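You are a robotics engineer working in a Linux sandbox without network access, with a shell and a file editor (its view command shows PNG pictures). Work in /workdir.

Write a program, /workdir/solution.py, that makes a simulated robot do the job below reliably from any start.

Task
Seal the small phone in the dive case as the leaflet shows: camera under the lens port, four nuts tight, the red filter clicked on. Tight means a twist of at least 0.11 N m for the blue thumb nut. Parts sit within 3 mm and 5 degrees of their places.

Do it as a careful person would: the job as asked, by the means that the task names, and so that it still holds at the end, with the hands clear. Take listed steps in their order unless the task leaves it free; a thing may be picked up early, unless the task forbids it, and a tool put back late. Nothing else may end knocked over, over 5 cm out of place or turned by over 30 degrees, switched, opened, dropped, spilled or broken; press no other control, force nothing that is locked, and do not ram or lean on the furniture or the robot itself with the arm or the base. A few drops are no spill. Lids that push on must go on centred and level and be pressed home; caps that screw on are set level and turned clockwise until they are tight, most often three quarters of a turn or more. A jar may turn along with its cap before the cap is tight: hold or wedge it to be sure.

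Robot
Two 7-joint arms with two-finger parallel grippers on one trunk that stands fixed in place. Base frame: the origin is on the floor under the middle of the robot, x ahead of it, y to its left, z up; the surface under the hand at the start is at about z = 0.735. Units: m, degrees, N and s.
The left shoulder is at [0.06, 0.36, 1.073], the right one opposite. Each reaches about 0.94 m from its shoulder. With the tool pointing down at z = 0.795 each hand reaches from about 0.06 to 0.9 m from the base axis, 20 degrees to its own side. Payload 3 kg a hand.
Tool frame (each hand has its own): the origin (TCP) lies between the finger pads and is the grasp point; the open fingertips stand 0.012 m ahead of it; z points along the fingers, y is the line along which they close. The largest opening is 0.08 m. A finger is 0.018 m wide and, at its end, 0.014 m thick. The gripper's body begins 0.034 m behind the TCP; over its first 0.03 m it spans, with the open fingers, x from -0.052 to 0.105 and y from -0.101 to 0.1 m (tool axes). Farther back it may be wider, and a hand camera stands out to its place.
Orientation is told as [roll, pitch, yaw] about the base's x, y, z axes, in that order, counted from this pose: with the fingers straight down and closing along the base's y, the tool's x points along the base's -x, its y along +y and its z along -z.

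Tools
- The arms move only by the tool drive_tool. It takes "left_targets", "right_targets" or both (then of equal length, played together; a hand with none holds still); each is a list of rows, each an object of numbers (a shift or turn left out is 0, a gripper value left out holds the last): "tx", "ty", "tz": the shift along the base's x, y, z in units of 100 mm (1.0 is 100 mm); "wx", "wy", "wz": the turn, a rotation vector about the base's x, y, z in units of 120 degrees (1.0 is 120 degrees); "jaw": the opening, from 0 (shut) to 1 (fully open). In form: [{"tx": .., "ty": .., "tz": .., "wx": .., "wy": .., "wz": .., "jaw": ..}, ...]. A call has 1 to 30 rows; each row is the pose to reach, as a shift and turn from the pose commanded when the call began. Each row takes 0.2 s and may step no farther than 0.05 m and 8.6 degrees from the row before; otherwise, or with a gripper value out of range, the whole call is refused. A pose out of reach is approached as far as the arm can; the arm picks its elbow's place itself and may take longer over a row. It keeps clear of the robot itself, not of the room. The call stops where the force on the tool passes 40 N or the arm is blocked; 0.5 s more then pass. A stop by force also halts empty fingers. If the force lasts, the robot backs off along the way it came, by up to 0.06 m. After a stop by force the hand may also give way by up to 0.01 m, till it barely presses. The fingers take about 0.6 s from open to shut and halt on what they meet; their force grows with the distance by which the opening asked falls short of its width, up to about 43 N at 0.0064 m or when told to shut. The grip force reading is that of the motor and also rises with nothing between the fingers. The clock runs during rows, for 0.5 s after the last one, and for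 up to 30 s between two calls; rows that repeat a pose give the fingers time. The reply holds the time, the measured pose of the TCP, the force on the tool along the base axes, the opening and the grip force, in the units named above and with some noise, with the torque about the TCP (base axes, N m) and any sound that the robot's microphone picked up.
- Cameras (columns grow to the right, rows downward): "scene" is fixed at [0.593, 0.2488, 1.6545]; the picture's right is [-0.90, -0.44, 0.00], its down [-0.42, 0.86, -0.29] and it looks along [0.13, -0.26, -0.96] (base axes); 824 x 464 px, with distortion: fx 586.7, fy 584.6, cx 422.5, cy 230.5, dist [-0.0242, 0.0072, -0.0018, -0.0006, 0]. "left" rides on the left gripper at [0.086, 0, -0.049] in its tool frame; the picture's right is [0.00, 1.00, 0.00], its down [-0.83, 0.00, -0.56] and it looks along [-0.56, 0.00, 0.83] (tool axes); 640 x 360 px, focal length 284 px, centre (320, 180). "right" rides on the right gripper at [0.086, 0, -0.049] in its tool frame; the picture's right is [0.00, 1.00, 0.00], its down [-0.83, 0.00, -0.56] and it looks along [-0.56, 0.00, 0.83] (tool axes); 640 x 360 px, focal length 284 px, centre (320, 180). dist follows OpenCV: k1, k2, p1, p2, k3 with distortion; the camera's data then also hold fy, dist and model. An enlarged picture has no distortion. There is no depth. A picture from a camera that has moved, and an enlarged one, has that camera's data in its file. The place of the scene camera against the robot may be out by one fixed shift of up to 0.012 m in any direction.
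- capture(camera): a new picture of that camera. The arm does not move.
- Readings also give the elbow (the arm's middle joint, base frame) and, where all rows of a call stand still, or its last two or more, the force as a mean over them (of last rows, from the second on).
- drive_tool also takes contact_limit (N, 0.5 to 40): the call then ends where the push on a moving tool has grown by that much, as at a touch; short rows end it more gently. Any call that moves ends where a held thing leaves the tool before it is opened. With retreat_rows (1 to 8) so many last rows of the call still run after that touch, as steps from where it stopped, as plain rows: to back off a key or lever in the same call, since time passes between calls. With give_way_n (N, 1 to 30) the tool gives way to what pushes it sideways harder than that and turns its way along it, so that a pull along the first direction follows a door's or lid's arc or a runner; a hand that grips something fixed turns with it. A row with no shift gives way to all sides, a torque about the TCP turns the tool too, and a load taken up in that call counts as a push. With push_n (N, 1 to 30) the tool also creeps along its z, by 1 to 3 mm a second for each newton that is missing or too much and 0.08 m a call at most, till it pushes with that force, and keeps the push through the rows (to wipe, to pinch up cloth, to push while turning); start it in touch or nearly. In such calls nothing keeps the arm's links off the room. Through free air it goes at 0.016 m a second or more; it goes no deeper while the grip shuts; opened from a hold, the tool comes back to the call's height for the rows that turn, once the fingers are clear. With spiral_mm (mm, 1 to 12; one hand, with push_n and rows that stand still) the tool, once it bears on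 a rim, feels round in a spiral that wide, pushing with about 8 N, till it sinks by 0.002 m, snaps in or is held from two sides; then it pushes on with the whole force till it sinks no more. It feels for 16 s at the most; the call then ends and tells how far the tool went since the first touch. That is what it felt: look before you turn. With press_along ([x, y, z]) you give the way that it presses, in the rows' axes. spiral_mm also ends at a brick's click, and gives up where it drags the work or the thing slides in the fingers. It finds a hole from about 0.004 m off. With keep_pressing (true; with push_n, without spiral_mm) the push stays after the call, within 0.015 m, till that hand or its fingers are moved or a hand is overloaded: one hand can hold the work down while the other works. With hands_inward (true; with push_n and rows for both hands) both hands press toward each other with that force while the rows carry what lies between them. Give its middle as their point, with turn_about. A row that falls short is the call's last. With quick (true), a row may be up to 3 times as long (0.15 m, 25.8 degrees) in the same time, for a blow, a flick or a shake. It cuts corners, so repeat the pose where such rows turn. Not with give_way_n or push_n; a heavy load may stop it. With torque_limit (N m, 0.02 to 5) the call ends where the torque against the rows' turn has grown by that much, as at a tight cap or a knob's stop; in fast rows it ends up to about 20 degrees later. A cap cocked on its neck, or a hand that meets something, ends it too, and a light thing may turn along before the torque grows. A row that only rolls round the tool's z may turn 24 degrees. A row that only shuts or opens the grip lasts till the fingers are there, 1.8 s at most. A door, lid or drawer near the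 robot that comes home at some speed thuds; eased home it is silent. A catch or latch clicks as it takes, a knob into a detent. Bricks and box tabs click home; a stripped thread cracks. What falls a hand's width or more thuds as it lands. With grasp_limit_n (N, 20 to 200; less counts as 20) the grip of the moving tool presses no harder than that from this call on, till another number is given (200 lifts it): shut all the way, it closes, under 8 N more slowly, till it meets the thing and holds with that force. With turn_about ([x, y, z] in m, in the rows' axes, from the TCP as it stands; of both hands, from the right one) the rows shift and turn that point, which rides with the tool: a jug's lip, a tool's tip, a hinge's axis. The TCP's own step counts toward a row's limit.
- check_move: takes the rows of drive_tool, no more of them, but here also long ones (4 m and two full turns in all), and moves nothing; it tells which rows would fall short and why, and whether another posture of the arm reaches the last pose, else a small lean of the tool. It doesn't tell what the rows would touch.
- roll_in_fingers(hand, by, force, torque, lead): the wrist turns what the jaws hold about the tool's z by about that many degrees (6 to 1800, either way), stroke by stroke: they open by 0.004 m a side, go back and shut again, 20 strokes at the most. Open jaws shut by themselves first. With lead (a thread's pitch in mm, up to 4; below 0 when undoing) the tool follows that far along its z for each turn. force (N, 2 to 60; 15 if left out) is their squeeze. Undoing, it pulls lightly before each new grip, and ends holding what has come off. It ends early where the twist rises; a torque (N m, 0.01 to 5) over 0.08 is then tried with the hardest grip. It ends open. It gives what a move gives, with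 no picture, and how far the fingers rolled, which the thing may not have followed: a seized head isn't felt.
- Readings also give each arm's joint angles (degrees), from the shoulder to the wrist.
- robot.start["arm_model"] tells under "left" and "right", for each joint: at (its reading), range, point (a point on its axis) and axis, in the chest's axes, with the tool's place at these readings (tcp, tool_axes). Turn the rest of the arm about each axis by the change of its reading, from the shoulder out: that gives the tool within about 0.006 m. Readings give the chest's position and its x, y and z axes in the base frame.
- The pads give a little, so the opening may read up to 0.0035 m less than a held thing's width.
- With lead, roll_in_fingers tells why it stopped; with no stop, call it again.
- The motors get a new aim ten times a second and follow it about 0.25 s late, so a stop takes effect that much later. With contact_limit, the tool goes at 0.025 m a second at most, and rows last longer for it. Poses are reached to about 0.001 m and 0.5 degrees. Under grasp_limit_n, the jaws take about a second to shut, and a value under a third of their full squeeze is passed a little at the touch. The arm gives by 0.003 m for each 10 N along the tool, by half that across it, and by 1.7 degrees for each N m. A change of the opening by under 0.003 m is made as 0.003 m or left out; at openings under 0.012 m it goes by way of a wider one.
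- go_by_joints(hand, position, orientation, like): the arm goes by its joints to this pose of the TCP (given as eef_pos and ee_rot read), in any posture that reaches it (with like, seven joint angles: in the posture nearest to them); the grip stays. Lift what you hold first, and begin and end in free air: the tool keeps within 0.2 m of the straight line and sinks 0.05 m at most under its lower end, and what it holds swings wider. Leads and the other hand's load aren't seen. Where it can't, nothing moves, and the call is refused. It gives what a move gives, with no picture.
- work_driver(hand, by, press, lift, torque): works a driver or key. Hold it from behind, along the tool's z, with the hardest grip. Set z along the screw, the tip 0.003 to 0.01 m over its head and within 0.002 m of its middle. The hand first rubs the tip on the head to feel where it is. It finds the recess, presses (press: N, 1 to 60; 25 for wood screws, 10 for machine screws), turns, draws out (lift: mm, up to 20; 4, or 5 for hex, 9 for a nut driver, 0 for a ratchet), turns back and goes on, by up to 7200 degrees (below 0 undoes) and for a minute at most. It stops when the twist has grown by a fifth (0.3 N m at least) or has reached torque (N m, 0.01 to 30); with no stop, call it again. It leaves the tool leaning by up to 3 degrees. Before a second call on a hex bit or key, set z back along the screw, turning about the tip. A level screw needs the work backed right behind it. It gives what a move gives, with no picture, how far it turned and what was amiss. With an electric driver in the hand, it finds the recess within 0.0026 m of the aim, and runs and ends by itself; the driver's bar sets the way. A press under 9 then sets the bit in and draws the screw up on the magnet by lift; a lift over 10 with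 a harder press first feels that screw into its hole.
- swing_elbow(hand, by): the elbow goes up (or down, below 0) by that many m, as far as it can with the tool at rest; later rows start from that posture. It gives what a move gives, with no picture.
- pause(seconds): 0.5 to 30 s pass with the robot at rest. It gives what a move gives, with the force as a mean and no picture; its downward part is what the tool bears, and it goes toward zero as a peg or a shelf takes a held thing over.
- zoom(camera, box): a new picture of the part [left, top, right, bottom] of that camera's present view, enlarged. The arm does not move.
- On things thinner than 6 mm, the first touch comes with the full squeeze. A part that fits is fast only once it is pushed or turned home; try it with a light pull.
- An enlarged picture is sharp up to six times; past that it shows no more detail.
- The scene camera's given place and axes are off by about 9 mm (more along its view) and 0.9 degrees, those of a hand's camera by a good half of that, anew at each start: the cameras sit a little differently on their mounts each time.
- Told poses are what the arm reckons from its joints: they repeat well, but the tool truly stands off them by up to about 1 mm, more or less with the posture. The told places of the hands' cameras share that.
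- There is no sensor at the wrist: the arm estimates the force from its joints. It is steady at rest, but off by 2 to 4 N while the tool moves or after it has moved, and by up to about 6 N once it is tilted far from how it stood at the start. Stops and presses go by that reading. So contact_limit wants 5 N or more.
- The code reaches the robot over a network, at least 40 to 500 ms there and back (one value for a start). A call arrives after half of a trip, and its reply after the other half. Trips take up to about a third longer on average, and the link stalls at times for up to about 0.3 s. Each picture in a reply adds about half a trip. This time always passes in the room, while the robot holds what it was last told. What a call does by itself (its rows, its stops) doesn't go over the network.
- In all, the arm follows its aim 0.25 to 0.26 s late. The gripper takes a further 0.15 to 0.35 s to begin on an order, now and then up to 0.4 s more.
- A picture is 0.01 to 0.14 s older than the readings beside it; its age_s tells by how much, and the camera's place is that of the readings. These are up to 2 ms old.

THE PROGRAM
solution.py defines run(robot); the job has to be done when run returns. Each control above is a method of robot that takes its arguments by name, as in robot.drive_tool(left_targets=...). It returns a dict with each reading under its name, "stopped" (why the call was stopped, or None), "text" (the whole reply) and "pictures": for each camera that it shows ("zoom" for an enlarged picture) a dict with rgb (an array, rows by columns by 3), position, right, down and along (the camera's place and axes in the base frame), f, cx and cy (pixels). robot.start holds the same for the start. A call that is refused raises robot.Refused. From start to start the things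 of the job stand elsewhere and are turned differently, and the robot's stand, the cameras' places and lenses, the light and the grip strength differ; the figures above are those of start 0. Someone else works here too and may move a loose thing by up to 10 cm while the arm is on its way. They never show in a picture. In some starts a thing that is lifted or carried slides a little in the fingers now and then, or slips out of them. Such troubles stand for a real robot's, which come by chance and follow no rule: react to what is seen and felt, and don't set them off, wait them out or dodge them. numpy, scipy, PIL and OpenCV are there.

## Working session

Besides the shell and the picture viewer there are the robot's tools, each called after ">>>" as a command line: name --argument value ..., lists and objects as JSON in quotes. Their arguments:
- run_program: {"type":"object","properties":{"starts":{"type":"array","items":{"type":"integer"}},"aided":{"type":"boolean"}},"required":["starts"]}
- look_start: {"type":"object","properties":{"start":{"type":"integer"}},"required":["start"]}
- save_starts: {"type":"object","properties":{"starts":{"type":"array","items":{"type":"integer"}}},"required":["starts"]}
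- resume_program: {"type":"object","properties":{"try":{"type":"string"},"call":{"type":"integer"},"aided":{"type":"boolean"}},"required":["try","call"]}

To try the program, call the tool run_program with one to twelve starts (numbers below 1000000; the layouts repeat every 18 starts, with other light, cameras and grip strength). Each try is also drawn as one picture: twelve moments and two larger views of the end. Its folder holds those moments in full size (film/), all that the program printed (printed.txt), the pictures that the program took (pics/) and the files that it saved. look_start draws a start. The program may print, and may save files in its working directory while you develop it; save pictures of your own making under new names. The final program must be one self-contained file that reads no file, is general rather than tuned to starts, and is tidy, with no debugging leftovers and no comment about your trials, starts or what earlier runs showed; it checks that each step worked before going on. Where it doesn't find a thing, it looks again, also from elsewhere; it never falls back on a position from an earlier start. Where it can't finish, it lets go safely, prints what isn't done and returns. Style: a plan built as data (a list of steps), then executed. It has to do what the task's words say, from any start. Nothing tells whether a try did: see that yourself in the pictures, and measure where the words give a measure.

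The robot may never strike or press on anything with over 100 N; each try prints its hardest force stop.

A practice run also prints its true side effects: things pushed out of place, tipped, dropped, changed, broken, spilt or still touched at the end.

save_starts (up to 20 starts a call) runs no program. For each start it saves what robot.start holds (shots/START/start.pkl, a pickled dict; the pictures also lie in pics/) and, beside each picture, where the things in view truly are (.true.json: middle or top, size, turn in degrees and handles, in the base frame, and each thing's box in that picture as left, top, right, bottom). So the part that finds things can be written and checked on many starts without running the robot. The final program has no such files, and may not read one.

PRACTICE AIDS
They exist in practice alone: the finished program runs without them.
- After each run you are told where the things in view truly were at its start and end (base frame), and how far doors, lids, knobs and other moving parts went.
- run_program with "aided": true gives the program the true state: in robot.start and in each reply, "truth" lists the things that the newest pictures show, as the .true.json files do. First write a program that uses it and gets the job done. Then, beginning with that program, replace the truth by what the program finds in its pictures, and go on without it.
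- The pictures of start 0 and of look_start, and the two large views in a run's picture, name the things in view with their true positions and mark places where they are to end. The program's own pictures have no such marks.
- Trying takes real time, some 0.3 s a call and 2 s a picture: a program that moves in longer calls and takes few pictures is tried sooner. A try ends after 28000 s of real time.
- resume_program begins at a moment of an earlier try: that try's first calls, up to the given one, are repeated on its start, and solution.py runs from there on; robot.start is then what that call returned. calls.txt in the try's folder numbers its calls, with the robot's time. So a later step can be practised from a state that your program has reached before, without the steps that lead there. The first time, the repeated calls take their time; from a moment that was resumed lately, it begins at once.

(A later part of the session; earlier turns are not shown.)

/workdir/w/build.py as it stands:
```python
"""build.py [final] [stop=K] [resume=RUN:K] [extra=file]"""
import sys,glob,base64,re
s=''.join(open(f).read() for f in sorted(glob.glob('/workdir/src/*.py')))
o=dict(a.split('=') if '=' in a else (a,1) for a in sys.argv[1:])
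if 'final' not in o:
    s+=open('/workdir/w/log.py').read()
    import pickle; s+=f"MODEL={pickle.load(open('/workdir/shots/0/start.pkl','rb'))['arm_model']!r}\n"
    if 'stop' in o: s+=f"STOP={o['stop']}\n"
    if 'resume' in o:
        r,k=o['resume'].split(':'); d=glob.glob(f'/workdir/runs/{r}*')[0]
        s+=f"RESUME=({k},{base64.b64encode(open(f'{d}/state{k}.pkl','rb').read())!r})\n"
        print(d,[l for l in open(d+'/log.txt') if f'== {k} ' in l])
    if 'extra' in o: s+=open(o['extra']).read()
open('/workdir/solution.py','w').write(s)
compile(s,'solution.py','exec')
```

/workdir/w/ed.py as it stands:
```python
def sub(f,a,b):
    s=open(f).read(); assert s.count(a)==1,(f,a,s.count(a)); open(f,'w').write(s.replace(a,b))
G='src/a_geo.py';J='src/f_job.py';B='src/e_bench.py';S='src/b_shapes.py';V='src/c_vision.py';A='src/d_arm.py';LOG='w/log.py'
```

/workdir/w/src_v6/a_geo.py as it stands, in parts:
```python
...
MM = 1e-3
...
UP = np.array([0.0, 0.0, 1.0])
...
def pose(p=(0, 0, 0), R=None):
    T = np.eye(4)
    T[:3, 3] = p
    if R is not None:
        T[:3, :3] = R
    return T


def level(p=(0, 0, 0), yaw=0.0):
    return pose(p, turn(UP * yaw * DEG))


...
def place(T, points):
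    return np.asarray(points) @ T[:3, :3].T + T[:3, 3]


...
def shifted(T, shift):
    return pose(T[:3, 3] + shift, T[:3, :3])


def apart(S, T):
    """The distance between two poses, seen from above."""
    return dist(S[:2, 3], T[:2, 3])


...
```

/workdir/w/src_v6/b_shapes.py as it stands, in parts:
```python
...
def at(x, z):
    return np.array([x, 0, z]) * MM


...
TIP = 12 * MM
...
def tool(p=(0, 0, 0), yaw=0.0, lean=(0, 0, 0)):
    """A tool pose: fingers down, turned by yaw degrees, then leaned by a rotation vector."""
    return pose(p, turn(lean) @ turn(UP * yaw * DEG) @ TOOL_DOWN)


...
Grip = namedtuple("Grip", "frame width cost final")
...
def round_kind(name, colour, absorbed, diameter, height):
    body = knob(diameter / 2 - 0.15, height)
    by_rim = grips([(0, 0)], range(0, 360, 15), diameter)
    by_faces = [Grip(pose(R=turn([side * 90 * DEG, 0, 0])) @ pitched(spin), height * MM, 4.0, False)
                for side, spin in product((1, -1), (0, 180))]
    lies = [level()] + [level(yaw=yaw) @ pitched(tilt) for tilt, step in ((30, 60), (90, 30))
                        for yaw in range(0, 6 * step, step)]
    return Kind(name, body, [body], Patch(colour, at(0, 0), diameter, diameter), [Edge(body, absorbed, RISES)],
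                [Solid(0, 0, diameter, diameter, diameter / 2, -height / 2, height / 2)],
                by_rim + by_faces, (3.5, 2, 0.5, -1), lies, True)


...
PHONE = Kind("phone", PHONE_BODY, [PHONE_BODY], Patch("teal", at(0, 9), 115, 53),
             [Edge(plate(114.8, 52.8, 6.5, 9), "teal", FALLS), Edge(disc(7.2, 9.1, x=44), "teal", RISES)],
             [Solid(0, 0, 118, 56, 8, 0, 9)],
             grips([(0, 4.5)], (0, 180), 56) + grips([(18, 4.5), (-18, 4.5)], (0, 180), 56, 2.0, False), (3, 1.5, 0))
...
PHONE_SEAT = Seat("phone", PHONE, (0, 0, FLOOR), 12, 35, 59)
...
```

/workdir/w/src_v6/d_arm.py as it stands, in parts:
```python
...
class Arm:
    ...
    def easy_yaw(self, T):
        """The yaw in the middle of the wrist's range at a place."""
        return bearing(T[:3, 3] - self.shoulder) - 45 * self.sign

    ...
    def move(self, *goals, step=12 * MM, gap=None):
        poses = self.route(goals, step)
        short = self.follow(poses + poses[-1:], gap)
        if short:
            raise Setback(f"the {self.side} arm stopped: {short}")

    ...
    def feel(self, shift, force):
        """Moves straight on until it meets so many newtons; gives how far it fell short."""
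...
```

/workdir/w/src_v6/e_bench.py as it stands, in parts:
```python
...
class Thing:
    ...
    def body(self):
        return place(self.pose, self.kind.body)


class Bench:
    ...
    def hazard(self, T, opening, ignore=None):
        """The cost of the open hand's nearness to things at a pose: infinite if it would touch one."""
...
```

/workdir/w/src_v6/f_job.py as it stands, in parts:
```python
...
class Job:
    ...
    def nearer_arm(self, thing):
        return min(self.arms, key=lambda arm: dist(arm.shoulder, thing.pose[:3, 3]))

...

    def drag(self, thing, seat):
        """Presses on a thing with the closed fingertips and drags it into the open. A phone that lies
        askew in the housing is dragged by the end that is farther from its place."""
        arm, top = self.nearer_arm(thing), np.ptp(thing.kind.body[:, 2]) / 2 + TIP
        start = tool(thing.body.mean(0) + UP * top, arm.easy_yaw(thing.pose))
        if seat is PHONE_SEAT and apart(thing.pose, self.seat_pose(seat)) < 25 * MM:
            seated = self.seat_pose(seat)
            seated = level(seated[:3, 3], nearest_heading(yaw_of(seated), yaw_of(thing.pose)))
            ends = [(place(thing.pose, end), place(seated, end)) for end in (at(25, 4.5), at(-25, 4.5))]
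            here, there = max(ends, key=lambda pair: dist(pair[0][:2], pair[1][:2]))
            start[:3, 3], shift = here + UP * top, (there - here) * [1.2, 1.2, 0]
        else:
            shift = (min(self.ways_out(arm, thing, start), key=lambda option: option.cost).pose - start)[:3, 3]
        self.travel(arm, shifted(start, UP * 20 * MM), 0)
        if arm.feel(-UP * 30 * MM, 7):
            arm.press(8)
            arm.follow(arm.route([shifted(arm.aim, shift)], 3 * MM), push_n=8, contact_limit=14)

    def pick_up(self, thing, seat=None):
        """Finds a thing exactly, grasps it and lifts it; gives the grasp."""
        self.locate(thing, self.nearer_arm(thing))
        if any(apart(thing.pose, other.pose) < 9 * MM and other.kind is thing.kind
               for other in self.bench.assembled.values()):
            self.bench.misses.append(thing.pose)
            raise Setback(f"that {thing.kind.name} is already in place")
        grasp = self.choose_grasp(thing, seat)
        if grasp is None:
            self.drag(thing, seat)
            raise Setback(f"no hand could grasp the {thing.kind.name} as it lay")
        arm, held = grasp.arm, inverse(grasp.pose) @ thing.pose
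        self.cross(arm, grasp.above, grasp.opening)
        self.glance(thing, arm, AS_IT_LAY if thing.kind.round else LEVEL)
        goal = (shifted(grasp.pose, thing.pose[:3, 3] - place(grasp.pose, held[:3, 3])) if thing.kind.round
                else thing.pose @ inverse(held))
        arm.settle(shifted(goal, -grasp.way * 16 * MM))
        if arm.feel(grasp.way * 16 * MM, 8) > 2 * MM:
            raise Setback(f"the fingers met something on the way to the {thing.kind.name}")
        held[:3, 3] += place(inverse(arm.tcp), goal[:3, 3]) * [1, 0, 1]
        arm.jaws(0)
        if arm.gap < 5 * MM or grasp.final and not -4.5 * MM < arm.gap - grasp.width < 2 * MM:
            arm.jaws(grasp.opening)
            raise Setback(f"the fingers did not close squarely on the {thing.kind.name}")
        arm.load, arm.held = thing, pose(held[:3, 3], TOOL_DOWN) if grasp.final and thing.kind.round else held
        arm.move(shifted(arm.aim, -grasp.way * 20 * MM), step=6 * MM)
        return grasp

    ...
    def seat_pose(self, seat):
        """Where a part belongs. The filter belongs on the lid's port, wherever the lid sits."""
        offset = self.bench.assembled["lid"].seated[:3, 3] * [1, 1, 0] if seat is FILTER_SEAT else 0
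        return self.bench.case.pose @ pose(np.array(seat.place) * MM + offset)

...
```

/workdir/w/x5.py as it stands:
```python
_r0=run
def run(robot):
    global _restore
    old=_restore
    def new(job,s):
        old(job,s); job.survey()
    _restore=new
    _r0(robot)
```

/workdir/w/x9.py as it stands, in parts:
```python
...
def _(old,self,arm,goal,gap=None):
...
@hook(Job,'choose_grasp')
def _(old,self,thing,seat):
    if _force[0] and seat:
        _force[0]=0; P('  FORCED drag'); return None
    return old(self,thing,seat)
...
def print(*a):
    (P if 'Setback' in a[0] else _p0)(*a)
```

```bash
cd /workdir && python - <<'E'
exec(open('w/ed.py').read())
sub(S,'''    by_faces = [''','''    off_centre = [Grip(grip.frame @ pose(at(x, 0)), grip.width, 3.0, False) for grip in by_rim for x in (5, -5)]
    by_faces = [''')
sub(S,'by_rim + by_faces, (3.5','by_rim + off_centre + by_faces, (3.5')
sub(J,'''    def drag(self, thing, seat):
        """Presses on a thing with the closed fingertips and drags it into the open. A phone that lies
        askew in the housing is dragged by the end that is farther from its place."""
        arm, top = self.nearer_arm(thing), np.ptp(thing.kind.body[:, 2]) / 2 + TIP
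        start = tool(thing.body.mean(0) + UP * top, arm.easy_yaw(thing.pose))
        if seat is PHONE_SEAT and apart(thing.pose, self.seat_pose(seat)) < 25 * MM:
''','''    def in_case(self, thing):
        return thing.kind is PHONE and apart(thing.pose, self.bench.case.pose) < 25 * MM

    def drag(self, thing):
        """Presses on a thing with the closed fingertips and drags it into the open. A phone that lies
        askew in the housing is dragged by the end that is farther from its place."""
        arm, top = self.nearer_arm(thing), np.ptp(thing.kind.body[:, 2]) / 2 + TIP
        starts = [tool(thing.body.mean(0) + UP * top, arm.easy_yaw(thing.pose) + yaw) @ pose(at(x, 0))
                  for x, yaw in product((0, 4, -4), sorted(range(-90, 90, 15), key=abs))]
        start = min(starts, key=lambda T: round(min(self.bench.hazard(T, 0, thing), 9), 1))
        if self.in_case(thing):
''')
sub(J,'''            seated = self.seat_pose(seat)
            seated = level(''','''            seated = self.seat_pose(PHONE_SEAT)
            seated = level(''')
sub(J,'(there - here) * [1.2, 1.2, 0]','(there - here) * [1.4, 1.4, 0]')
sub(J,'''push_n=8, contact_limit=14)
''','''push_n=8, contact_limit=14)
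        arm.move(shifted(arm.aim, UP * 20 * MM), step=6 * MM)
''')
sub(J,'''            self.drag(thing, seat)
''','''            self.drag(thing)
''')
sub(J,'''        if arm.feel(grasp.way * 16 * MM, 8) > 2 * MM:
''','''        if arm.feel(grasp.way * 16 * MM, 8) > 2 * MM:
            if self.in_case(thing):
                self.drag(thing)
''')
sub(LOG,'''def _(old,self,thing,seat):
    old(self,thing,seat); a=self.nearer_arm''','''def _(old,self,thing):
    old(self,thing); a=self.nearer_arm''')
E
sed -n 124,172p runs/050_start6/log.txt | cut -c1-220; sed -n 42,58p runs/050_start14/log.txt | cut -c1-220
```

```text
[ 1071.0 c745 p164]   FORCED drag
[ 1071.0 c745 p164]   drags [(8.2, [30.0, 1.0]), (8.2, [29.0, -7.0]), (8.2, [29.0, 8.0]), (8.7, [31.0, 32.0]), (9.2, [26.0, -14.0]), (9.3, [26.0, 15.0])] 0.5
[ 1079.9 c749 p164]    feel right 30.0 short 20.4 F [-2.4  0.8  4.2] gap 0.0
[ 1082.1 c750 p164]    press 8 {} moved [0. 0. 0.] 
[ 1083.2 c751 p164]   dragged to [451.4 -14.3 768.1] yaw -93.6 tilt 0.1 [-2.7 -0.2  5.9]
[ 1083.2 c751 p164] Setback at 'set nut 1 on its stud': no hand could grasp the nut as it lay
[ 1127.4 c783 p172]   board q 0.97
[ 1127.4 c783 p172]   board [621.9 -12.6 735.1] yaw 1.1 tilt 0.0 | housing [390.  14.]; phone [390.  14.]; lid [391.  14.]; nut [576. 181.]; nut [737. 238.]; nut [451. -13.]; nut [780.  75.]; filter [626. 256.]
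[ 1142.4 c792 p174]   fit housing q 0.92 [390.1  13.9 735.1] yaw -89.4 tilt 0.3 | d [-0.  -0.2 -0.1] 
[ 1155.8 c801 p176]   fit nut q 0.88 [449.9 -14.4 739.7] yaw -94.8 tilt 0.7 | d [-0.7 -1.  -6.9] 
[ 1155.8 c801 p176]   drags [(8.1, [29.0, -7.0]), (8.2, [30.0, 1.0]), (8.4, [29.0, 8.0]), (8.4, [26.0, -14.0]), (8.6, [26.0, 15.0]), (9.6, [31.0, 32.0])] 0.4
[ 1168.9 c805 p176]    feel right 30.0 short 21.2 F [-1.9  1.5  3.3] gap 0.0
[ 1171.0 c806 p176]    press 8 {} moved [ 0.   0.  -0.1] 
[ 1173.8 c807 p176]   dragged to [478.5 -22.  758.6] yaw -93.4 tilt 0.1 [-2.6  0.6  1.8]
[ 1173.8 c807 p176] Setback at 'set nut 1 on its stud': no hand could grasp the nut as it lay
[ 1218.2 c839 p184]   board q 0.97
[ 1218.2 c839 p184]   board [621.8 -12.4 735.1] yaw 1.0 tilt 0.0 | housing [390.  14.]; phone [390.  14.]; lid [390.  14.]; nut [737. 238.]; nut [576. 181.]; nut [451. -14.]; nut [780.  75.]; filter [625. 256.]
[ 1231.8 c848 p186]   fit housing q 0.89 [390.4  13.6 735.4] yaw -89.3 tilt 0.4 | d [ 0.3 -0.2  0.2] 
[ 1245.0 c857 p188]   fit nut q 0.93 [449.9 -14.6 740.3] yaw -60.5 tilt 1.4 | d [-0.8 -0.4 -6.3] 
[ 1258.7 c865 p189]   fit nut q 0.36 [450.8 -13.7 740.3] yaw -60.6 tilt 0.0 | d [0.9 1.  0. ] 
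[ 1258.7 c865 p189] Setback at 'set nut 1 on its stud': the nut is not seen where it should be
[ 1291.3 c888 p194]    glide right [ 579.3  -98.4 1085.9] yaw 178.1 tilt 5.0 [ 12.7   2.8  14.7 114.   -3.5  59.1  31.2] [ 15.   0. -15.  -0.   1.  -0.  -1.] low 1060 err 1.2 t 2.8 real 0.7
[ 1299.0 c896 p197]   board q 0.96
[ 1299.0 c896 p197]   board [621.8 -12.5 735.1] yaw 1.0 tilt 0.0 | housing [390.  14.]; phone [391.  13.]; lid [391.  14.]; nut [576. 182.]; nut [737. 239.]; nut [780.  75.]; nut [451. -14.]; filter [625. 256.]
[ 1314.2 c905 p199]   fit housing q 0.91 [390.7  13.7 735.3] yaw -89.1 tilt 0.2 | d [ 0.3  0.  -0.1] 
[ 1328.5 c914 p201]   fit nut q 0.87 [449.9 -14.7 740.1] yaw 161.6 tilt 1.0 | d [-1.1 -0.6 -6.5] 
[ 1328.5 c914 p201]   drags [(8.1, [30.0, 1.0]), (8.5, [29.0, -7.0]), (8.6, [29.0, 8.0]), (9.1, [31.0, 32.0]), (9.3, [32.0, -31.0]), (9.4, [26.0, 15.0])] 0.5
[ 1341.8 c918 p201]    feel right 30.0 short 20.4 F [-1.  -0.1  3.4] gap 0.0
[ 1344.0 c919 p201]    press 8 {} moved [0.  0.1 0. ] 
[ 1345.4 c920 p201]   dragged to [451.3 -14.3 768.2] yaw -93.5 tilt 0.0 [-1.3  1.   2. ]
[ 1345.4 c920 p201] Setback at 'set nut 1 on its stud': no hand could grasp the nut as it lay
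[ 1387.4 c952 p209]   board q 0.97
[ 1387.4 c952 p209]   board [621.7 -12.3 735.1] yaw 1.0 tilt 0.0 | housing [391.  14.]; phone [391.  13.]; lid [391.  14.]; nut [737. 238.]; nut [576. 182.]; nut [780.  75.]; nut [451. -14.]; filter [626. 256.]
[ 1401.6 c961 p211]   fit housing q 0.94 [390.7  13.8 735.2] yaw -89.1 tilt 0.3 | d [ 0.1  0.1 -0.1] 
[ 1414.8 c970 p213]   fit nut q 0.89 [449.9 -14.4 739.9] yaw 143.0 tilt 1.8 | d [-0.8 -0.6 -6.7] 
[ 1414.8 c970 p213]   drags [(8.1, [29.0, 8.0]), (8.5, [30.0, 1.0]), (8.7, [29.0, -7.0]), (9.4, [26.0, -15.0]), (9.5, [32.0, -31.0]), (9.6, [31.0, 32.0])] 0.5
[ 1427.0 c974 p213]    feel right 30.0 short 20.6 F [-1.2 -1.3  3.8] gap 0.0
[ 1429.2 c975 p213]    press 8 {} moved [ 0.   0.1 -0.1] 
[ 1430.4 c976 p213]   dragged to [452.6 -13.6 768.1] yaw -93.6 tilt 0.1 [-1.7 -1.1  2.9]
[ 1430.4 c976 p213] Setback at 'set nut 1 on its stud': no hand could grasp the nut as it lay
[ 1473.2 c1008 p221]   board q 0.97
[ 1473.2 c1008 p221]   board [621.9 -12.4 735.1] yaw 1.0 tilt 0.0 | housing [391.  14.]; phone [391.  14.]; lid [391.  14.]; nut [576. 182.]; nut [736. 238.]; nut [780.  75.]; nut [451. -15.]; filter [626. 255.]
[ 1487.0 c1017 p223]   fit housing q 0.90 [390.7  13.9 735.5] yaw -89.1 tilt 0.3 | d [0.  0.1 0.3] 
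[ 1500.7 c1026 p225]   fit nut q 0.86 [450.  -14.5 740. ] yaw 165.7 tilt 0.8 | d [-0.7  0.1 -6.6] 
[ 1512.5 c1034 p226]   fit nut q 1.00 [450.  -14.4 740. ] yaw 165.9 tilt 0.0 | d [0.  0.1 0. ] 
[ 1517.3 c1037 p226]    feel left 16.0 short 14.9 F [ 0.7 -0.7  0.8] gap 0.03
[ 1517.3 c1037 p226] Setback at 'set nut 1 on its stud': the fingers met something on the way to the nut
[ 1560.0 c1068 p234]   board q 0.96
[ 1560.0 c1068 p234]   board [622.  -12.3 735.1] yaw 1.1 tilt 0.0 | housing [391.  14.]; phone [391.  14.]; lid [391.  14.]; nut [737. 238.]; nut [577. 181.]; nut [780.  75.]; nut [451. -14.]; filter [626. 256.]
[  350.6 c292 p66]   FORCED drag
[  359.6 c296 p66]    feel right 30.0 short 12.3 F [ 0.1 -0.6  0.7] gap 0.0
[  361.7 c297 p66]    press 8 {} moved [ 0.   0.  -0.1] 
[  363.3 c298 p66]   dragged to [415.    6.7 771.8] yaw -91.1 tilt 0.4 [-0.3 -0.6  2.4]
[  363.3 c298 p66] Setback at 'lay the phone in, camera at the port's end': no hand could grasp the phone as it lay
[  400.4 c330 p74]   board q 0.94
[  400.4 c330 p74]   board [637.7 -13.3 735.2] yaw 1.7 tilt 0.0 | housing [410. -19.]; phone [408. -17.]; lid [ 652. -243.]; nut [657. -21.]; nut [770. 209.]; nut [667. 228.]; nut [703. 214.]; filter [619. 249.]
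[  411.4 c338 p76]   fit housing q 0.94 [409.8 -19.4 735. ] yaw -89.9 tilt 0.4 | d [0.  0.1 0.2] 
[  423.1 c350 p80]   fit housing q 0.91 [409.7 -19.3 735. ] yaw -89.9 tilt 0.2 | d [-0.1  0.1 -0. ] 
[  423.1 c350 p80]   fit phone q 1.00 [407.7 -16.7 747.8] yaw -108.8 tilt 6.0 | d [-0.5 -0.  -3.4] 
[  423.1 c350 p80]   measured phone [-2.6 -2.  12.9] yaw -18.9 tilt 6.0
[  432.2 c358 p82]   fit phone q 1.00 [407.8 -16.8 747.9] yaw -108.8 tilt 5.9 | d [ 0.1 -0.1  0. ] 
[  438.8 c365 p83]   fit phone q 1.00 [408.  -17.1 748.2] yaw -108.8 tilt 5.8 | d [ 0.2 -0.3  0.3] 
[  443.2 c367 p83]    feel right 16.0 short 5.8 F [0.4 0.2 2.3] gap 0.0626
[  443.2 c367 p83] Setback at 'lay the phone in, camera at the port's end': the fingers met something on the way to the phone
[  477.7 c398 p91]   board q 0.94
[  477.7 c398 p91]   board [637.7 -13.3 735.2] yaw 1.7 tilt 0.0 | housing [410. -19.]; phone [408. -17.]; lid [ 653. -243.]; nut [657. -21.]; nut [769. 209.]; nut [703. 214.]; nut [666. 228.]; filter [619. 249.]
```

```bash
cd /workdir && python w/build.py resume=050_start6:7 stop=8 extra=w/x5.py
```

```text
/workdir/runs/050_start6 ['[  966.0 c675 p149] == 7 set nut 1 on its stud  (real 333 s, table 735.1)\n']
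```

>>> resume_program --try "050_start6" --call 698 --aided true

```text
start 6: the program ran to its end; ended at 1169 s after 99 calls; force stops 1, the hardest at 40 N; side effects: none; picture: runs/051_start6/film.png
truly, at the start (base frame, m): dive housing middle [0.556, -0.005, 0.756], turned 110.0 degrees; small teal phone middle [0.634, 0.119, 0.745], turned -89.0 degrees; clear housing lid middle [0.615, -0.204, 0.75], turned -21.0 degrees; blue thumb nut middle [0.736, 0.239, 0.746], turned -90.0 degrees; blue thumb nut middle [0.528, 0.158, 0.746], turned -94.0 degrees; blue thumb nut middle [0.575, 0.182, 0.746], turned -145.0 degrees; blue thumb nut middle [0.784, 0.077, 0.74], turned -25.0 degrees; red lens filter middle [0.626, 0.257, 0.746], turned 126.0 degrees; dive case board middle [0.622, -0.012, 0.738], turned -89.0 degrees; dive case leaflet middle [0.914, 0.048, 0.868], turned -88.0 degrees
truly, at the end (base frame, m): dive housing middle [0.388, 0.024, 0.75], turned 179.0 degrees; small teal phone middle [0.388, 0.017, 0.743], turned 179.0 degrees; clear housing lid middle [0.388, 0.017, 0.76], turned 179.0 degrees; blue thumb nut middle [0.736, 0.239, 0.746], turned -90.0 degrees; blue thumb nut middle [0.425, -0.057, 0.766], turned -37.0 degrees; blue thumb nut middle [0.575, 0.182, 0.746], turned -145.0 degrees; blue thumb nut middle [0.784, 0.077, 0.74], turned -25.0 degrees; red lens filter middle [0.626, 0.257, 0.746], turned 126.0 degrees; dive case board middle [0.622, -0.012, 0.738], turned -89.0 degrees
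Done: the phone is sealed in, four nuts are tight and the filter is clicked on.
```

```bash
cd /workdir && cut -c1-220 runs/051_start6/log.txt
```

```text
[ 1039.9 c27 p8]   board q 0.97
[ 1039.9 c27 p8]   board [622.1 -12.3 735.1] yaw 1.0 tilt 0.0 | housing [390.  13.]; phone [390.  12.]; lid [391.  13.]; nut [737. 238.]; nut [576. 182.]; nut [780.  75.]; nut [451. -14.]; filter [626. 256.]
[ 1039.9 c27 p8] == 7 set nut 1 on its stud  (real 13 s, table 735.1)
[ 1052.2 c35 p10]   fit nut q 0.88 [450.2 -14.7 740.2] yaw 165.3 tilt 1.2 | d [-0.4 -0.5 -6.4] 
[ 1064.7 c42 p11]   fit nut q 0.48 [450.  -14.6 740.2] yaw 166.1 tilt 0.0 | d [-0.2  0.1  0. ] 
[ 1069.7 c44 p11]    feel right 16.0 short 0.0 F [-1.8  1.8  4.3] gap 0.0296
[ 1073.1 c46 p11]   grasp nut right cost 6.2 final False lean 8 yaw 0 stretch 0.432 open 30 gap 16.3 grip 30.2 held [ 2.1  0.  11.6] 8
[ 1086.8 c51 p11]    feel right 24.0 short 2.8 F [-3.   2.3  6.4] gap 0.0163
[ 1090.3 c53 p11]   put nut [552.1 -13.6 746.6] yaw -45.0 tilt 0.0 lean 8
[ 1100.3 c62 p13]   fit nut q 0.99 [552.6 -14.6 746.1] yaw -46.7 tilt 3.0 | d [ 0.5 -1.  -0.5] 
[ 1110.6 c69 p14]   fit nut q 0.98 [552.  -14.4 746.1] yaw -45.9 tilt 0.0 | d [-0.6  0.2  0. ] 
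[ 1116.8 c72 p14]    feel right 16.0 short 0.0 F [-2.3  1.   3.8] gap 0.0311
[ 1120.2 c74 p14]   grasp nut right cost 0.0 final True lean 0 yaw 148 stretch 0.526 open 30 gap 16.3 grip 30.3 held [0.4 0.  8.1] 0
[ 1125.0 c78 p15]   fit nut q 0.97 [428.2 -59.5 809.6] yaw 121.0 tilt 2.6 | d [-0.7  0.6 -1.2] 
[ 1126.8 c80 p16]   fit housing q 0.96 [389.9  12.6 735.6] yaw -89.2 tilt 0.1 | d [-0.3 -0.1  0.7] 
[ 1131.3 c82 p16]    feel right 10.5 short 5.2 F [-2.5 -1.   4.5] gap 0.0163
[ 1133.6 c83 p16]    press 8 {} moved [0.1 0.2 0. ] 
[ 1150.8 c84 p16]    drive_tool ["right joints allow a turn about the tool's z of: [240.0, -170.0]", 'the right tool went since the first touch: [-0.0059, 0.0031, -0.0054]', 'stops so far: 1, the hardest at 40 N']
[ 1150.8 c84 p16]    press 8 {'spiral_mm': 3} moved [-5.7  3.4 -5.6] 
[ 1168.8 c99 p20]   fit housing q 0.91 [387.5  15.4 735.2] yaw -91.1 tilt 0.2 | d [-2.4  2.8 -0.4] 
[ 1168.8 c99 p20]   fit nut q 0.95 [424.3 -58.2 766. ] yaw -23.6 tilt 0.8 | d [-4.6  1.8 -0.6] 
[ 1168.8 c99 p20]   measured nut [72.9 38.2 30.8] yaw 67.5 tilt 0.8
[ 1168.8 c99 p20] Done: the phone is sealed in, four nuts are tight and the filter is clicked on.
[ 1168.8 c99 p20] end real 70 s
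```

```bash
cd /workdir && for r in 035 036 050; do echo $r feels $(cat runs/${r}_*/log.txt | grep -c -E "feel (left|right) 10.5") spirals $(cat runs/${r}_*/log.txt | grep -c "spiral_mm': 3"); done; cat runs/03[56]_*/log.txt runs/050_*/log.txt | grep -B5 "spiral_mm': 3" | grep -E "feel|spiral_mm'" | cut -c1-150 | head -50; cat runs/03[56]_*/log.txt runs/050_*/log.txt | grep -E "feel (left|right) 10.5" | sed 's/.*short \([-0-9.]*\).*/\1/' | python -c "
import sys,numpy as np
a=np.array([float(x) for x in sys.stdin]); print(np.histogram(a,np.arange(-1,11,0.5)))"
```

```text
035 feels 44 spirals 9
036 feels 46 spirals 4
050 feels 38 spirals 5
[ 1690.2 c739 p159]    feel left 18.0 short 8.9 F [-0.1  1.9  0.3] gap 0.0341
[ 1694.9 c741 p159]    press 8 {'spiral_mm': 3} moved [-0.8  0.8 -5.7] 
[ 1813.3 c695 p151]    feel left 18.0 short 8.9 F [ 0.4 -2.2  1.8] gap 0.034
[ 1819.7 c697 p151]    press 8 {'spiral_mm': 3} moved [ 0.1  2.2 -5.1] 
[  352.0 c298 p83]    feel left 10.5 short 5.8 F [ 0.1 -0.1  0.1] gap 0.0161
[  370.8 c300 p83]    press 8 {'spiral_mm': 3} moved [-1.2 -0.2 -4.8] 
[ 1613.9 c721 p164]    feel left 18.0 short 8.2 F [-0.2  0.3  1.1] gap 0.0341
[ 1618.2 c723 p164]    press 8 {'spiral_mm': 3} moved [-0.4  1.8 -4.9] 
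[ 1559.8 c651 p141]    feel right 18.0 short 7.7 F [-0.9 -0.8  0.1] gap 0.0342
[ 1564.9 c653 p141]    press 8 {'spiral_mm': 3} moved [-0.9  0.5 -7.1] 
[ 1651.8 c649 p141]    feel left 18.0 short 8.0 F [-0.2 -0.5 -0.1] gap 0.0339
[ 1656.4 c651 p141]    press 8 {'spiral_mm': 3} moved [ 0.1  0.1 -6.3] 
[  202.3 c182 p52]    feel left 18.0 short 4.5 F [1.1 0.3 1. ] gap 0.0554
[  221.0 c184 p52]    press 8 {'spiral_mm': 3} moved [ 3.4  2.3 -2. ] 
[  468.3 c296 p81]    feel left 18.0 short 4.5 F [-1.8 -0.7  1.5] gap 0.0552
[  487.7 c298 p81]    press 8 {'spiral_mm': 3} moved [ 3.   2.7 -0.8] 
[ 1507.4 c638 p141]    feel left 18.0 short 9.4 F [ 1.1 -1.2 -1.3] gap 0.034
[ 1512.2 c640 p141]    press 8 {'spiral_mm': 3} moved [-0.2  0.5 -6.9] 
[  350.2 c252 p70]    feel right 10.5 short 5.3 F [-0.3  1.8  1.7] gap 0.0168
[  369.4 c254 p70]    press 8 {'spiral_mm': 3} moved [-5.5  0.5 -5.3] 
[ 1687.2 c650 p141]    feel left 18.0 short 7.8 F [0.7 1.  1.4] gap 0.0343
[ 1691.7 c652 p141]    press 8 {'spiral_mm': 3} moved [-0.6  0.7 -6.1] 
[  278.2 c208 p55]    feel right 18.0 short 4.9 F [0.6 2.1 0.1] gap 0.0551
[  297.2 c210 p55]    press 8 {'spiral_mm': 3} moved [ 3.4  0.3 -1.1] 
[  770.2 c403 p105]    feel right 10.5 short 5.0 F [0.1 0.7 0.2] gap 0.0162
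[  789.0 c405 p105]    press 8 {'spiral_mm': 3} moved [-4.4 -1.1 -5.2] 
[  416.7 c298 p65]    feel left 18.0 short 13.3 F [-0.7  2.  -0.6] gap 0.0555
[  436.3 c300 p65]    press 8 {'spiral_mm': 3} moved [-1.4  1.8 -4.3] 
[ 2057.1 c1307 p277]    feel right 18.0 short 9.6 F [ 0.3 -0.9 -0.3] gap 0.0338
[ 2063.6 c1309 p277]    press 8 {'spiral_mm': 3} moved [-2.2 -2.  -7. ] 
[ 2313.4 c1382 p297]    feel right 18.0 short 8.3 F [ 0.  -0.7  2.8] gap 0.0338
[ 2332.5 c1384 p297]    press 8 {'spiral_mm': 3} moved [-0.3 -1.7 -1.7] 
[ 2488.2 c1487 p312]    feel left 18.0 short 8.7 F [ 0.3 -0.8  0.3] gap 0.0338
[ 2492.5 c1489 p312]    press 8 {'spiral_mm': 3} moved [-1.   0.9 -6. ] 
[ 3780.4 c2292 p468]    feel right 18.0 short 8.3 F [-3.4  0.5  2.5] gap 0.034
[ 3799.9 c2294 p468]    press 8 {'spiral_mm': 3} moved [-2.2  0.2 -2.9] 
(array([ 0,  0, 41,  0,  9, 37, 26,  7,  2,  0,  0,  0,  4,  2,  0,  0,  0,
        0,  0,  0,  0,  0,  0]), array([-1. , -0.5,  0. ,  0.5,  1. ,  1.5,  2. ,  2.5,  3. ,  3.5,  4. ,
        4.5,  5. ,  5.5,  6. ,  6.5,  7. ,  7.5,  8. ,  8.5,  9. ,  9.5,
       10. , 10.5]))
```

```bash
cd /workdir && python w/build.py resume=050_start14:5 stop=6 extra=w/x5.py
```

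```text
/workdir/runs/050_start14 ["[  249.8 c209 p47] == 5 lay the phone in, camera at the port's end  (real 97 s, table 735.2)\n"]
```

>>> resume_program --try "050_start14" --call 298 --aided true

```text
start 14: the program ran to its end; ended at 845 s after 386 calls; force stops 1, the hardest at 40 N; side effects: none; picture: runs/052_start14/film.png
truly, at the start (base frame, m): dive housing middle [0.51, 0.02, 0.756], turned -151.0 degrees; small teal phone middle [0.688, 0.132, 0.745], turned -93.0 degrees; clear housing lid middle [0.665, -0.263, 0.75], turned -147.0 degrees; blue thumb nut middle [0.656, -0.021, 0.746], turned -53.0 degrees; blue thumb nut middle [0.665, 0.227, 0.746], turned -171.0 degrees; blue thumb nut middle [0.701, 0.213, 0.746], turned -116.0 degrees; blue thumb nut middle [0.77, 0.21, 0.745], turned -48.0 degrees; red lens filter middle [0.617, 0.248, 0.747], turned 63.0 degrees; dive case board middle [0.637, -0.014, 0.738], turned -88.0 degrees; dive case leaflet middle [0.919, -0.03, 0.868], turned -87.0 degrees
truly, at the end (base frame, m): dive housing middle [0.409, -0.012, 0.75], turned -180.0 degrees; small teal phone middle [0.408, -0.02, 0.743], turned -180.0 degrees; clear housing lid middle [0.665, -0.263, 0.75], turned -147.0 degrees; blue thumb nut middle [0.656, -0.021, 0.746], turned -53.0 degrees; blue thumb nut middle [0.665, 0.227, 0.746], turned -171.0 degrees; blue thumb nut middle [0.701, 0.213, 0.746], turned -116.0 degrees; blue thumb nut middle [0.77, 0.21, 0.745], turned -48.0 degrees; red lens filter middle [0.617, 0.248, 0.747], turned 63.0 degrees; dive case board middle [0.637, -0.014, 0.738], turned -88.0 degrees
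Setback at 'lay the phone in, camera at the port's end': the fingers met something on the way to the phone
Setback at 'lay the phone in, camera at the port's end': no hand could grasp the phone as it lay
Setback at 'lay the phone in, camera at the port's end': no hand could grasp the phone as it lay
Setback at 'lay the phone in, camera at the port's end': no hand could grasp the phone as it lay
Setback at 'lay the phone in, camera at the port's end': no hand could grasp the phone as it lay
Done: the phone is sealed in, four nuts are tight and the filter is clicked on.
```

```bash
cd /workdir && grep -v board runs/052_start14/log.txt | cut -c1-200
```

```text
[  394.2 c28 p8] == 5 lay the phone in, camera at the port's end  (real 12 s, table 735.2)
[  407.9 c40 p12]   fit housing q 0.94 [409.8 -19.5 734.9] yaw -89.9 tilt 0.4 | d [ 0.9 -0.2 -0.4] 
[  407.9 c40 p12]   fit phone q 1.00 [407.8 -16.9 747.7] yaw -108.8 tilt 6.3 | d [-0.3 -0.2 -3.5] 
[  407.9 c40 p12]   measured phone [-2.5 -2.  12.8] yaw -18.9 tilt 6.3
[  417.9 c48 p14]   fit phone q 0.97 [407.8 -17.  747.8] yaw -108.8 tilt 6.2 | d [-0.1 -0.1  0.1] 
[  424.7 c55 p15]   fit phone q 1.00 [407.8 -17.4 748. ] yaw -108.8 tilt 6.1 | d [-0.  -0.3  0.2] 
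[  430.1 c58 p15]    feel right 16.0 short 6.5 F [-0.6  0.   2.8] gap 0.0634
[  439.9 c63 p15]    feel right 30.0 short 11.8 F [-0.2 -0.3  1. ] gap 0.0
[  442.0 c64 p15]    press 8 {} moved [ 0.   0.1 -0.2] 
[  443.8 c65 p15]    drive_tool ['stopped in row 5 (right hand): the force on the tool passed its limit at 40 N (the readings are from after the stop); the commande']
[  445.4 c66 p15]   dragged to [412.3 -44.6 789. ] yaw -90.3 tilt 0.3 [-0.6 -0.3  1.2]
[  445.4 c66 p15] Setback at 'lay the phone in, camera at the port's end': the fingers met something on the way to the phone
[  492.3 c106 p25]   fit housing q 0.94 [409.8 -19.3 735. ] yaw -89.9 tilt 0.3 | d [-0.1  0.2  0.1] 
[  504.0 c118 p29]   fit housing q 0.86 [409.7 -19.5 734.9] yaw -89.8 tilt 0.3 | d [-0.1 -0.2 -0.1] 
[  504.0 c118 p29]   fit phone q 1.00 [417.6 -17.1 745.3] yaw -100.5 tilt 6.3 | d [-1.3  0.5  4.1] 
[  504.0 c118 p29]   measured phone [-2.3  7.9 10.4] yaw -10.7 tilt 6.3
[  514.4 c126 p31]   fit phone q 1.00 [417.5 -17.2 745.3] yaw -100.5 tilt 6.7 | d [-0.1 -0.1 -0. ] 
[  523.5 c130 p31]    feel right 30.0 short 12.0 F [-0.7  0.2  2.2] gap 0.0
[  525.5 c131 p31]    press 8 {} moved [ 0.1  0.  -0.1] 
[  529.2 c133 p31]   dragged to [410.3   5.  790.2] yaw -91.4 tilt 0.4 [-0.2 -0.4 -0.1]
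[  529.2 c133 p31] Setback at 'lay the phone in, camera at the port's end': no hand could grasp the phone as it lay
[  576.4 c173 p41]   fit housing q 0.91 [409.6 -19.4 735.2] yaw -89.9 tilt 0.2 | d [-0.1  0.1  0.3] 
[  588.8 c185 p45]   fit housing q 0.93 [409.8 -19.5 735.2] yaw -89.9 tilt 0.2 | d [ 0.2 -0.1 -0. ] 
[  588.8 c185 p45]   fit phone q 1.00 [415.9 -16.2 745.1] yaw -97.6 tilt 6.0 | d [ 1.2 -0.2 -6.1] 
[  588.8 c185 p45]   measured phone [-3.3  6.1  9.9] yaw -7.7 tilt 6.0
[  599.4 c193 p47]   fit phone q 1.00 [415.6 -16.  745.3] yaw -97.7 tilt 6.1 | d [-0.3  0.2  0.2] 
[  609.4 c197 p47]    feel right 30.0 short 11.2 F [-0.8 -0.8  1.9] gap 0.0
[  611.4 c198 p47]    press 8 {} moved [ 0.1  0.  -0.1] 
[  614.6 c200 p47]   dragged to [406.2   4.4 786.8] yaw -91.0 tilt 0.1 [0.  0.8 0.5]
[  614.6 c200 p47] Setback at 'lay the phone in, camera at the port's end': no hand could grasp the phone as it lay
[  664.3 c240 p57]   fit housing q 0.81 [409.8 -19.2 735. ] yaw -89.9 tilt 0.3 | d [ 0.   0.3 -0.2] 
[  676.9 c252 p61]   fit housing q 0.67 [409.6 -19.3 735.1] yaw -89.9 tilt 0.4 | d [-0.2 -0.1  0.1] 
[  676.9 c252 p61]   fit phone q 1.00 [414.2 -16.5 745.4] yaw -95.9 tilt 6.1 | d [ 1.1 -0.7 -5.8] 
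[  676.9 c252 p61]   measured phone [-2.7  4.6 10.3] yaw -6.0 tilt 6.1
[  686.0 c260 p63]   fit phone q 1.00 [414.2 -16.5 744.9] yaw -95.8 tilt 6.1 | d [-0.   0.  -0.4] 
[  694.8 c264 p63]    feel right 30.0 short 11.2 F [-0.4 -0.4  1.6] gap 0.0
[  696.9 c265 p63]    press 8 {} moved [ 0.1  0.  -0.1] 
[  699.9 c267 p63]   dragged to [407.2   5.1 786. ] yaw -91.1 tilt 0.2 [-0.1 -0.8  1.4]
[  699.9 c267 p63] Setback at 'lay the phone in, camera at the port's end': no hand could grasp the phone as it lay
[  749.3 c307 p73]   fit housing q 0.84 [409.7 -19.4 735.3] yaw -89.9 tilt 0.3 | d [ 0.1 -0.1  0.2] 
[  760.9 c319 p77]   fit housing q 0.95 [409.6 -19.4 735.1] yaw -89.8 tilt 0.2 | d [-0.  -0.  -0.2] 
[  760.9 c319 p77]   fit phone q 1.00 [412.6 -17.5 743.3] yaw -93.7 tilt 4.7 | d [0.2 0.  2.1] 
[  760.9 c319 p77]   measured phone [-1.9  3.   8.2] yaw -3.8 tilt 4.7
[  769.9 c327 p79]   fit phone q 1.00 [412.8 -17.5 743.7] yaw -93.6 tilt 4.6 | d [ 0.2 -0.   0.4] 
[  779.5 c331 p79]    feel right 30.0 short 11.5 F [-1.4 -0.6  1.6] gap 0.0
[  781.5 c332 p79]    press 8 {} moved [ 0.   0.  -0.1] 
[  784.4 c334 p79]   dragged to [408.    5.4 784. ] yaw -90.9 tilt 0.3 [-0.3 -0.5 -0.2]
[  784.4 c334 p79] Setback at 'lay the phone in, camera at the port's end': no hand could grasp the phone as it lay
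[  833.5 c374 p89]   fit housing q 0.99 [409.6 -19.3 735.2] yaw -89.9 tilt 0.4 | d [-0.   0.1  0.1] 
[  844.6 c386 p93]   fit housing q 0.77 [409.7 -19.3 735. ] yaw -89.9 tilt 0.4 | d [ 0.1 -0.  -0.1] 
[  844.6 c386 p93]   fit phone q 1.00 [409.2 -19.8 739. ] yaw -90.0 tilt 0.1 | d [ 0.3 -0.5 -2.2] 
[  844.6 c386 p93]   measured phone [ 0.6 -0.5  4. ] yaw -0.1 tilt 0.1
[  844.6 c386 p93] Done: the phone is sealed in, four nuts are tight and the filter is clicked on.
[  844.6 c386 p93] end real 176 s
```

```bash
cd /workdir && python w/build.py final && wc solution.py && awk 'length>120{print FILENAME": "FNR": "length}' solution.py; python -m pyflakes solution.py 2>&1 | head; python - <<'E'
import re,collections,ast
s=open('/workdir/solution.py').read()
t=ast.parse(s)
names=set()
for n in ast.walk(t):
    if isinstance(n,(ast.FunctionDef,ast.ClassDef)): names.add(n.name)
    if isinstance(n,ast.Name) and isinstance(n.ctx,ast.Store): names.add(n.id)
    if isinstance(n,ast.Attribute) and isinstance(n.ctx,ast.Store): names.add(n.attr)
    if isinstance(n,ast.arg): names.add(n.arg)
    if isinstance(n,ast.alias): names.add(n.asname or n.name)
c=collections.Counter(re.findall(r'\w+',s))
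print([n for n in names if c[n]<2])
E
grep -n -i -E "trial|start [0-9]|debug|earlier|truth|open\(" solution.py
```

```text
 1453  8708 69650 solution.py
python3.13: No module named pyflakes
[]
```

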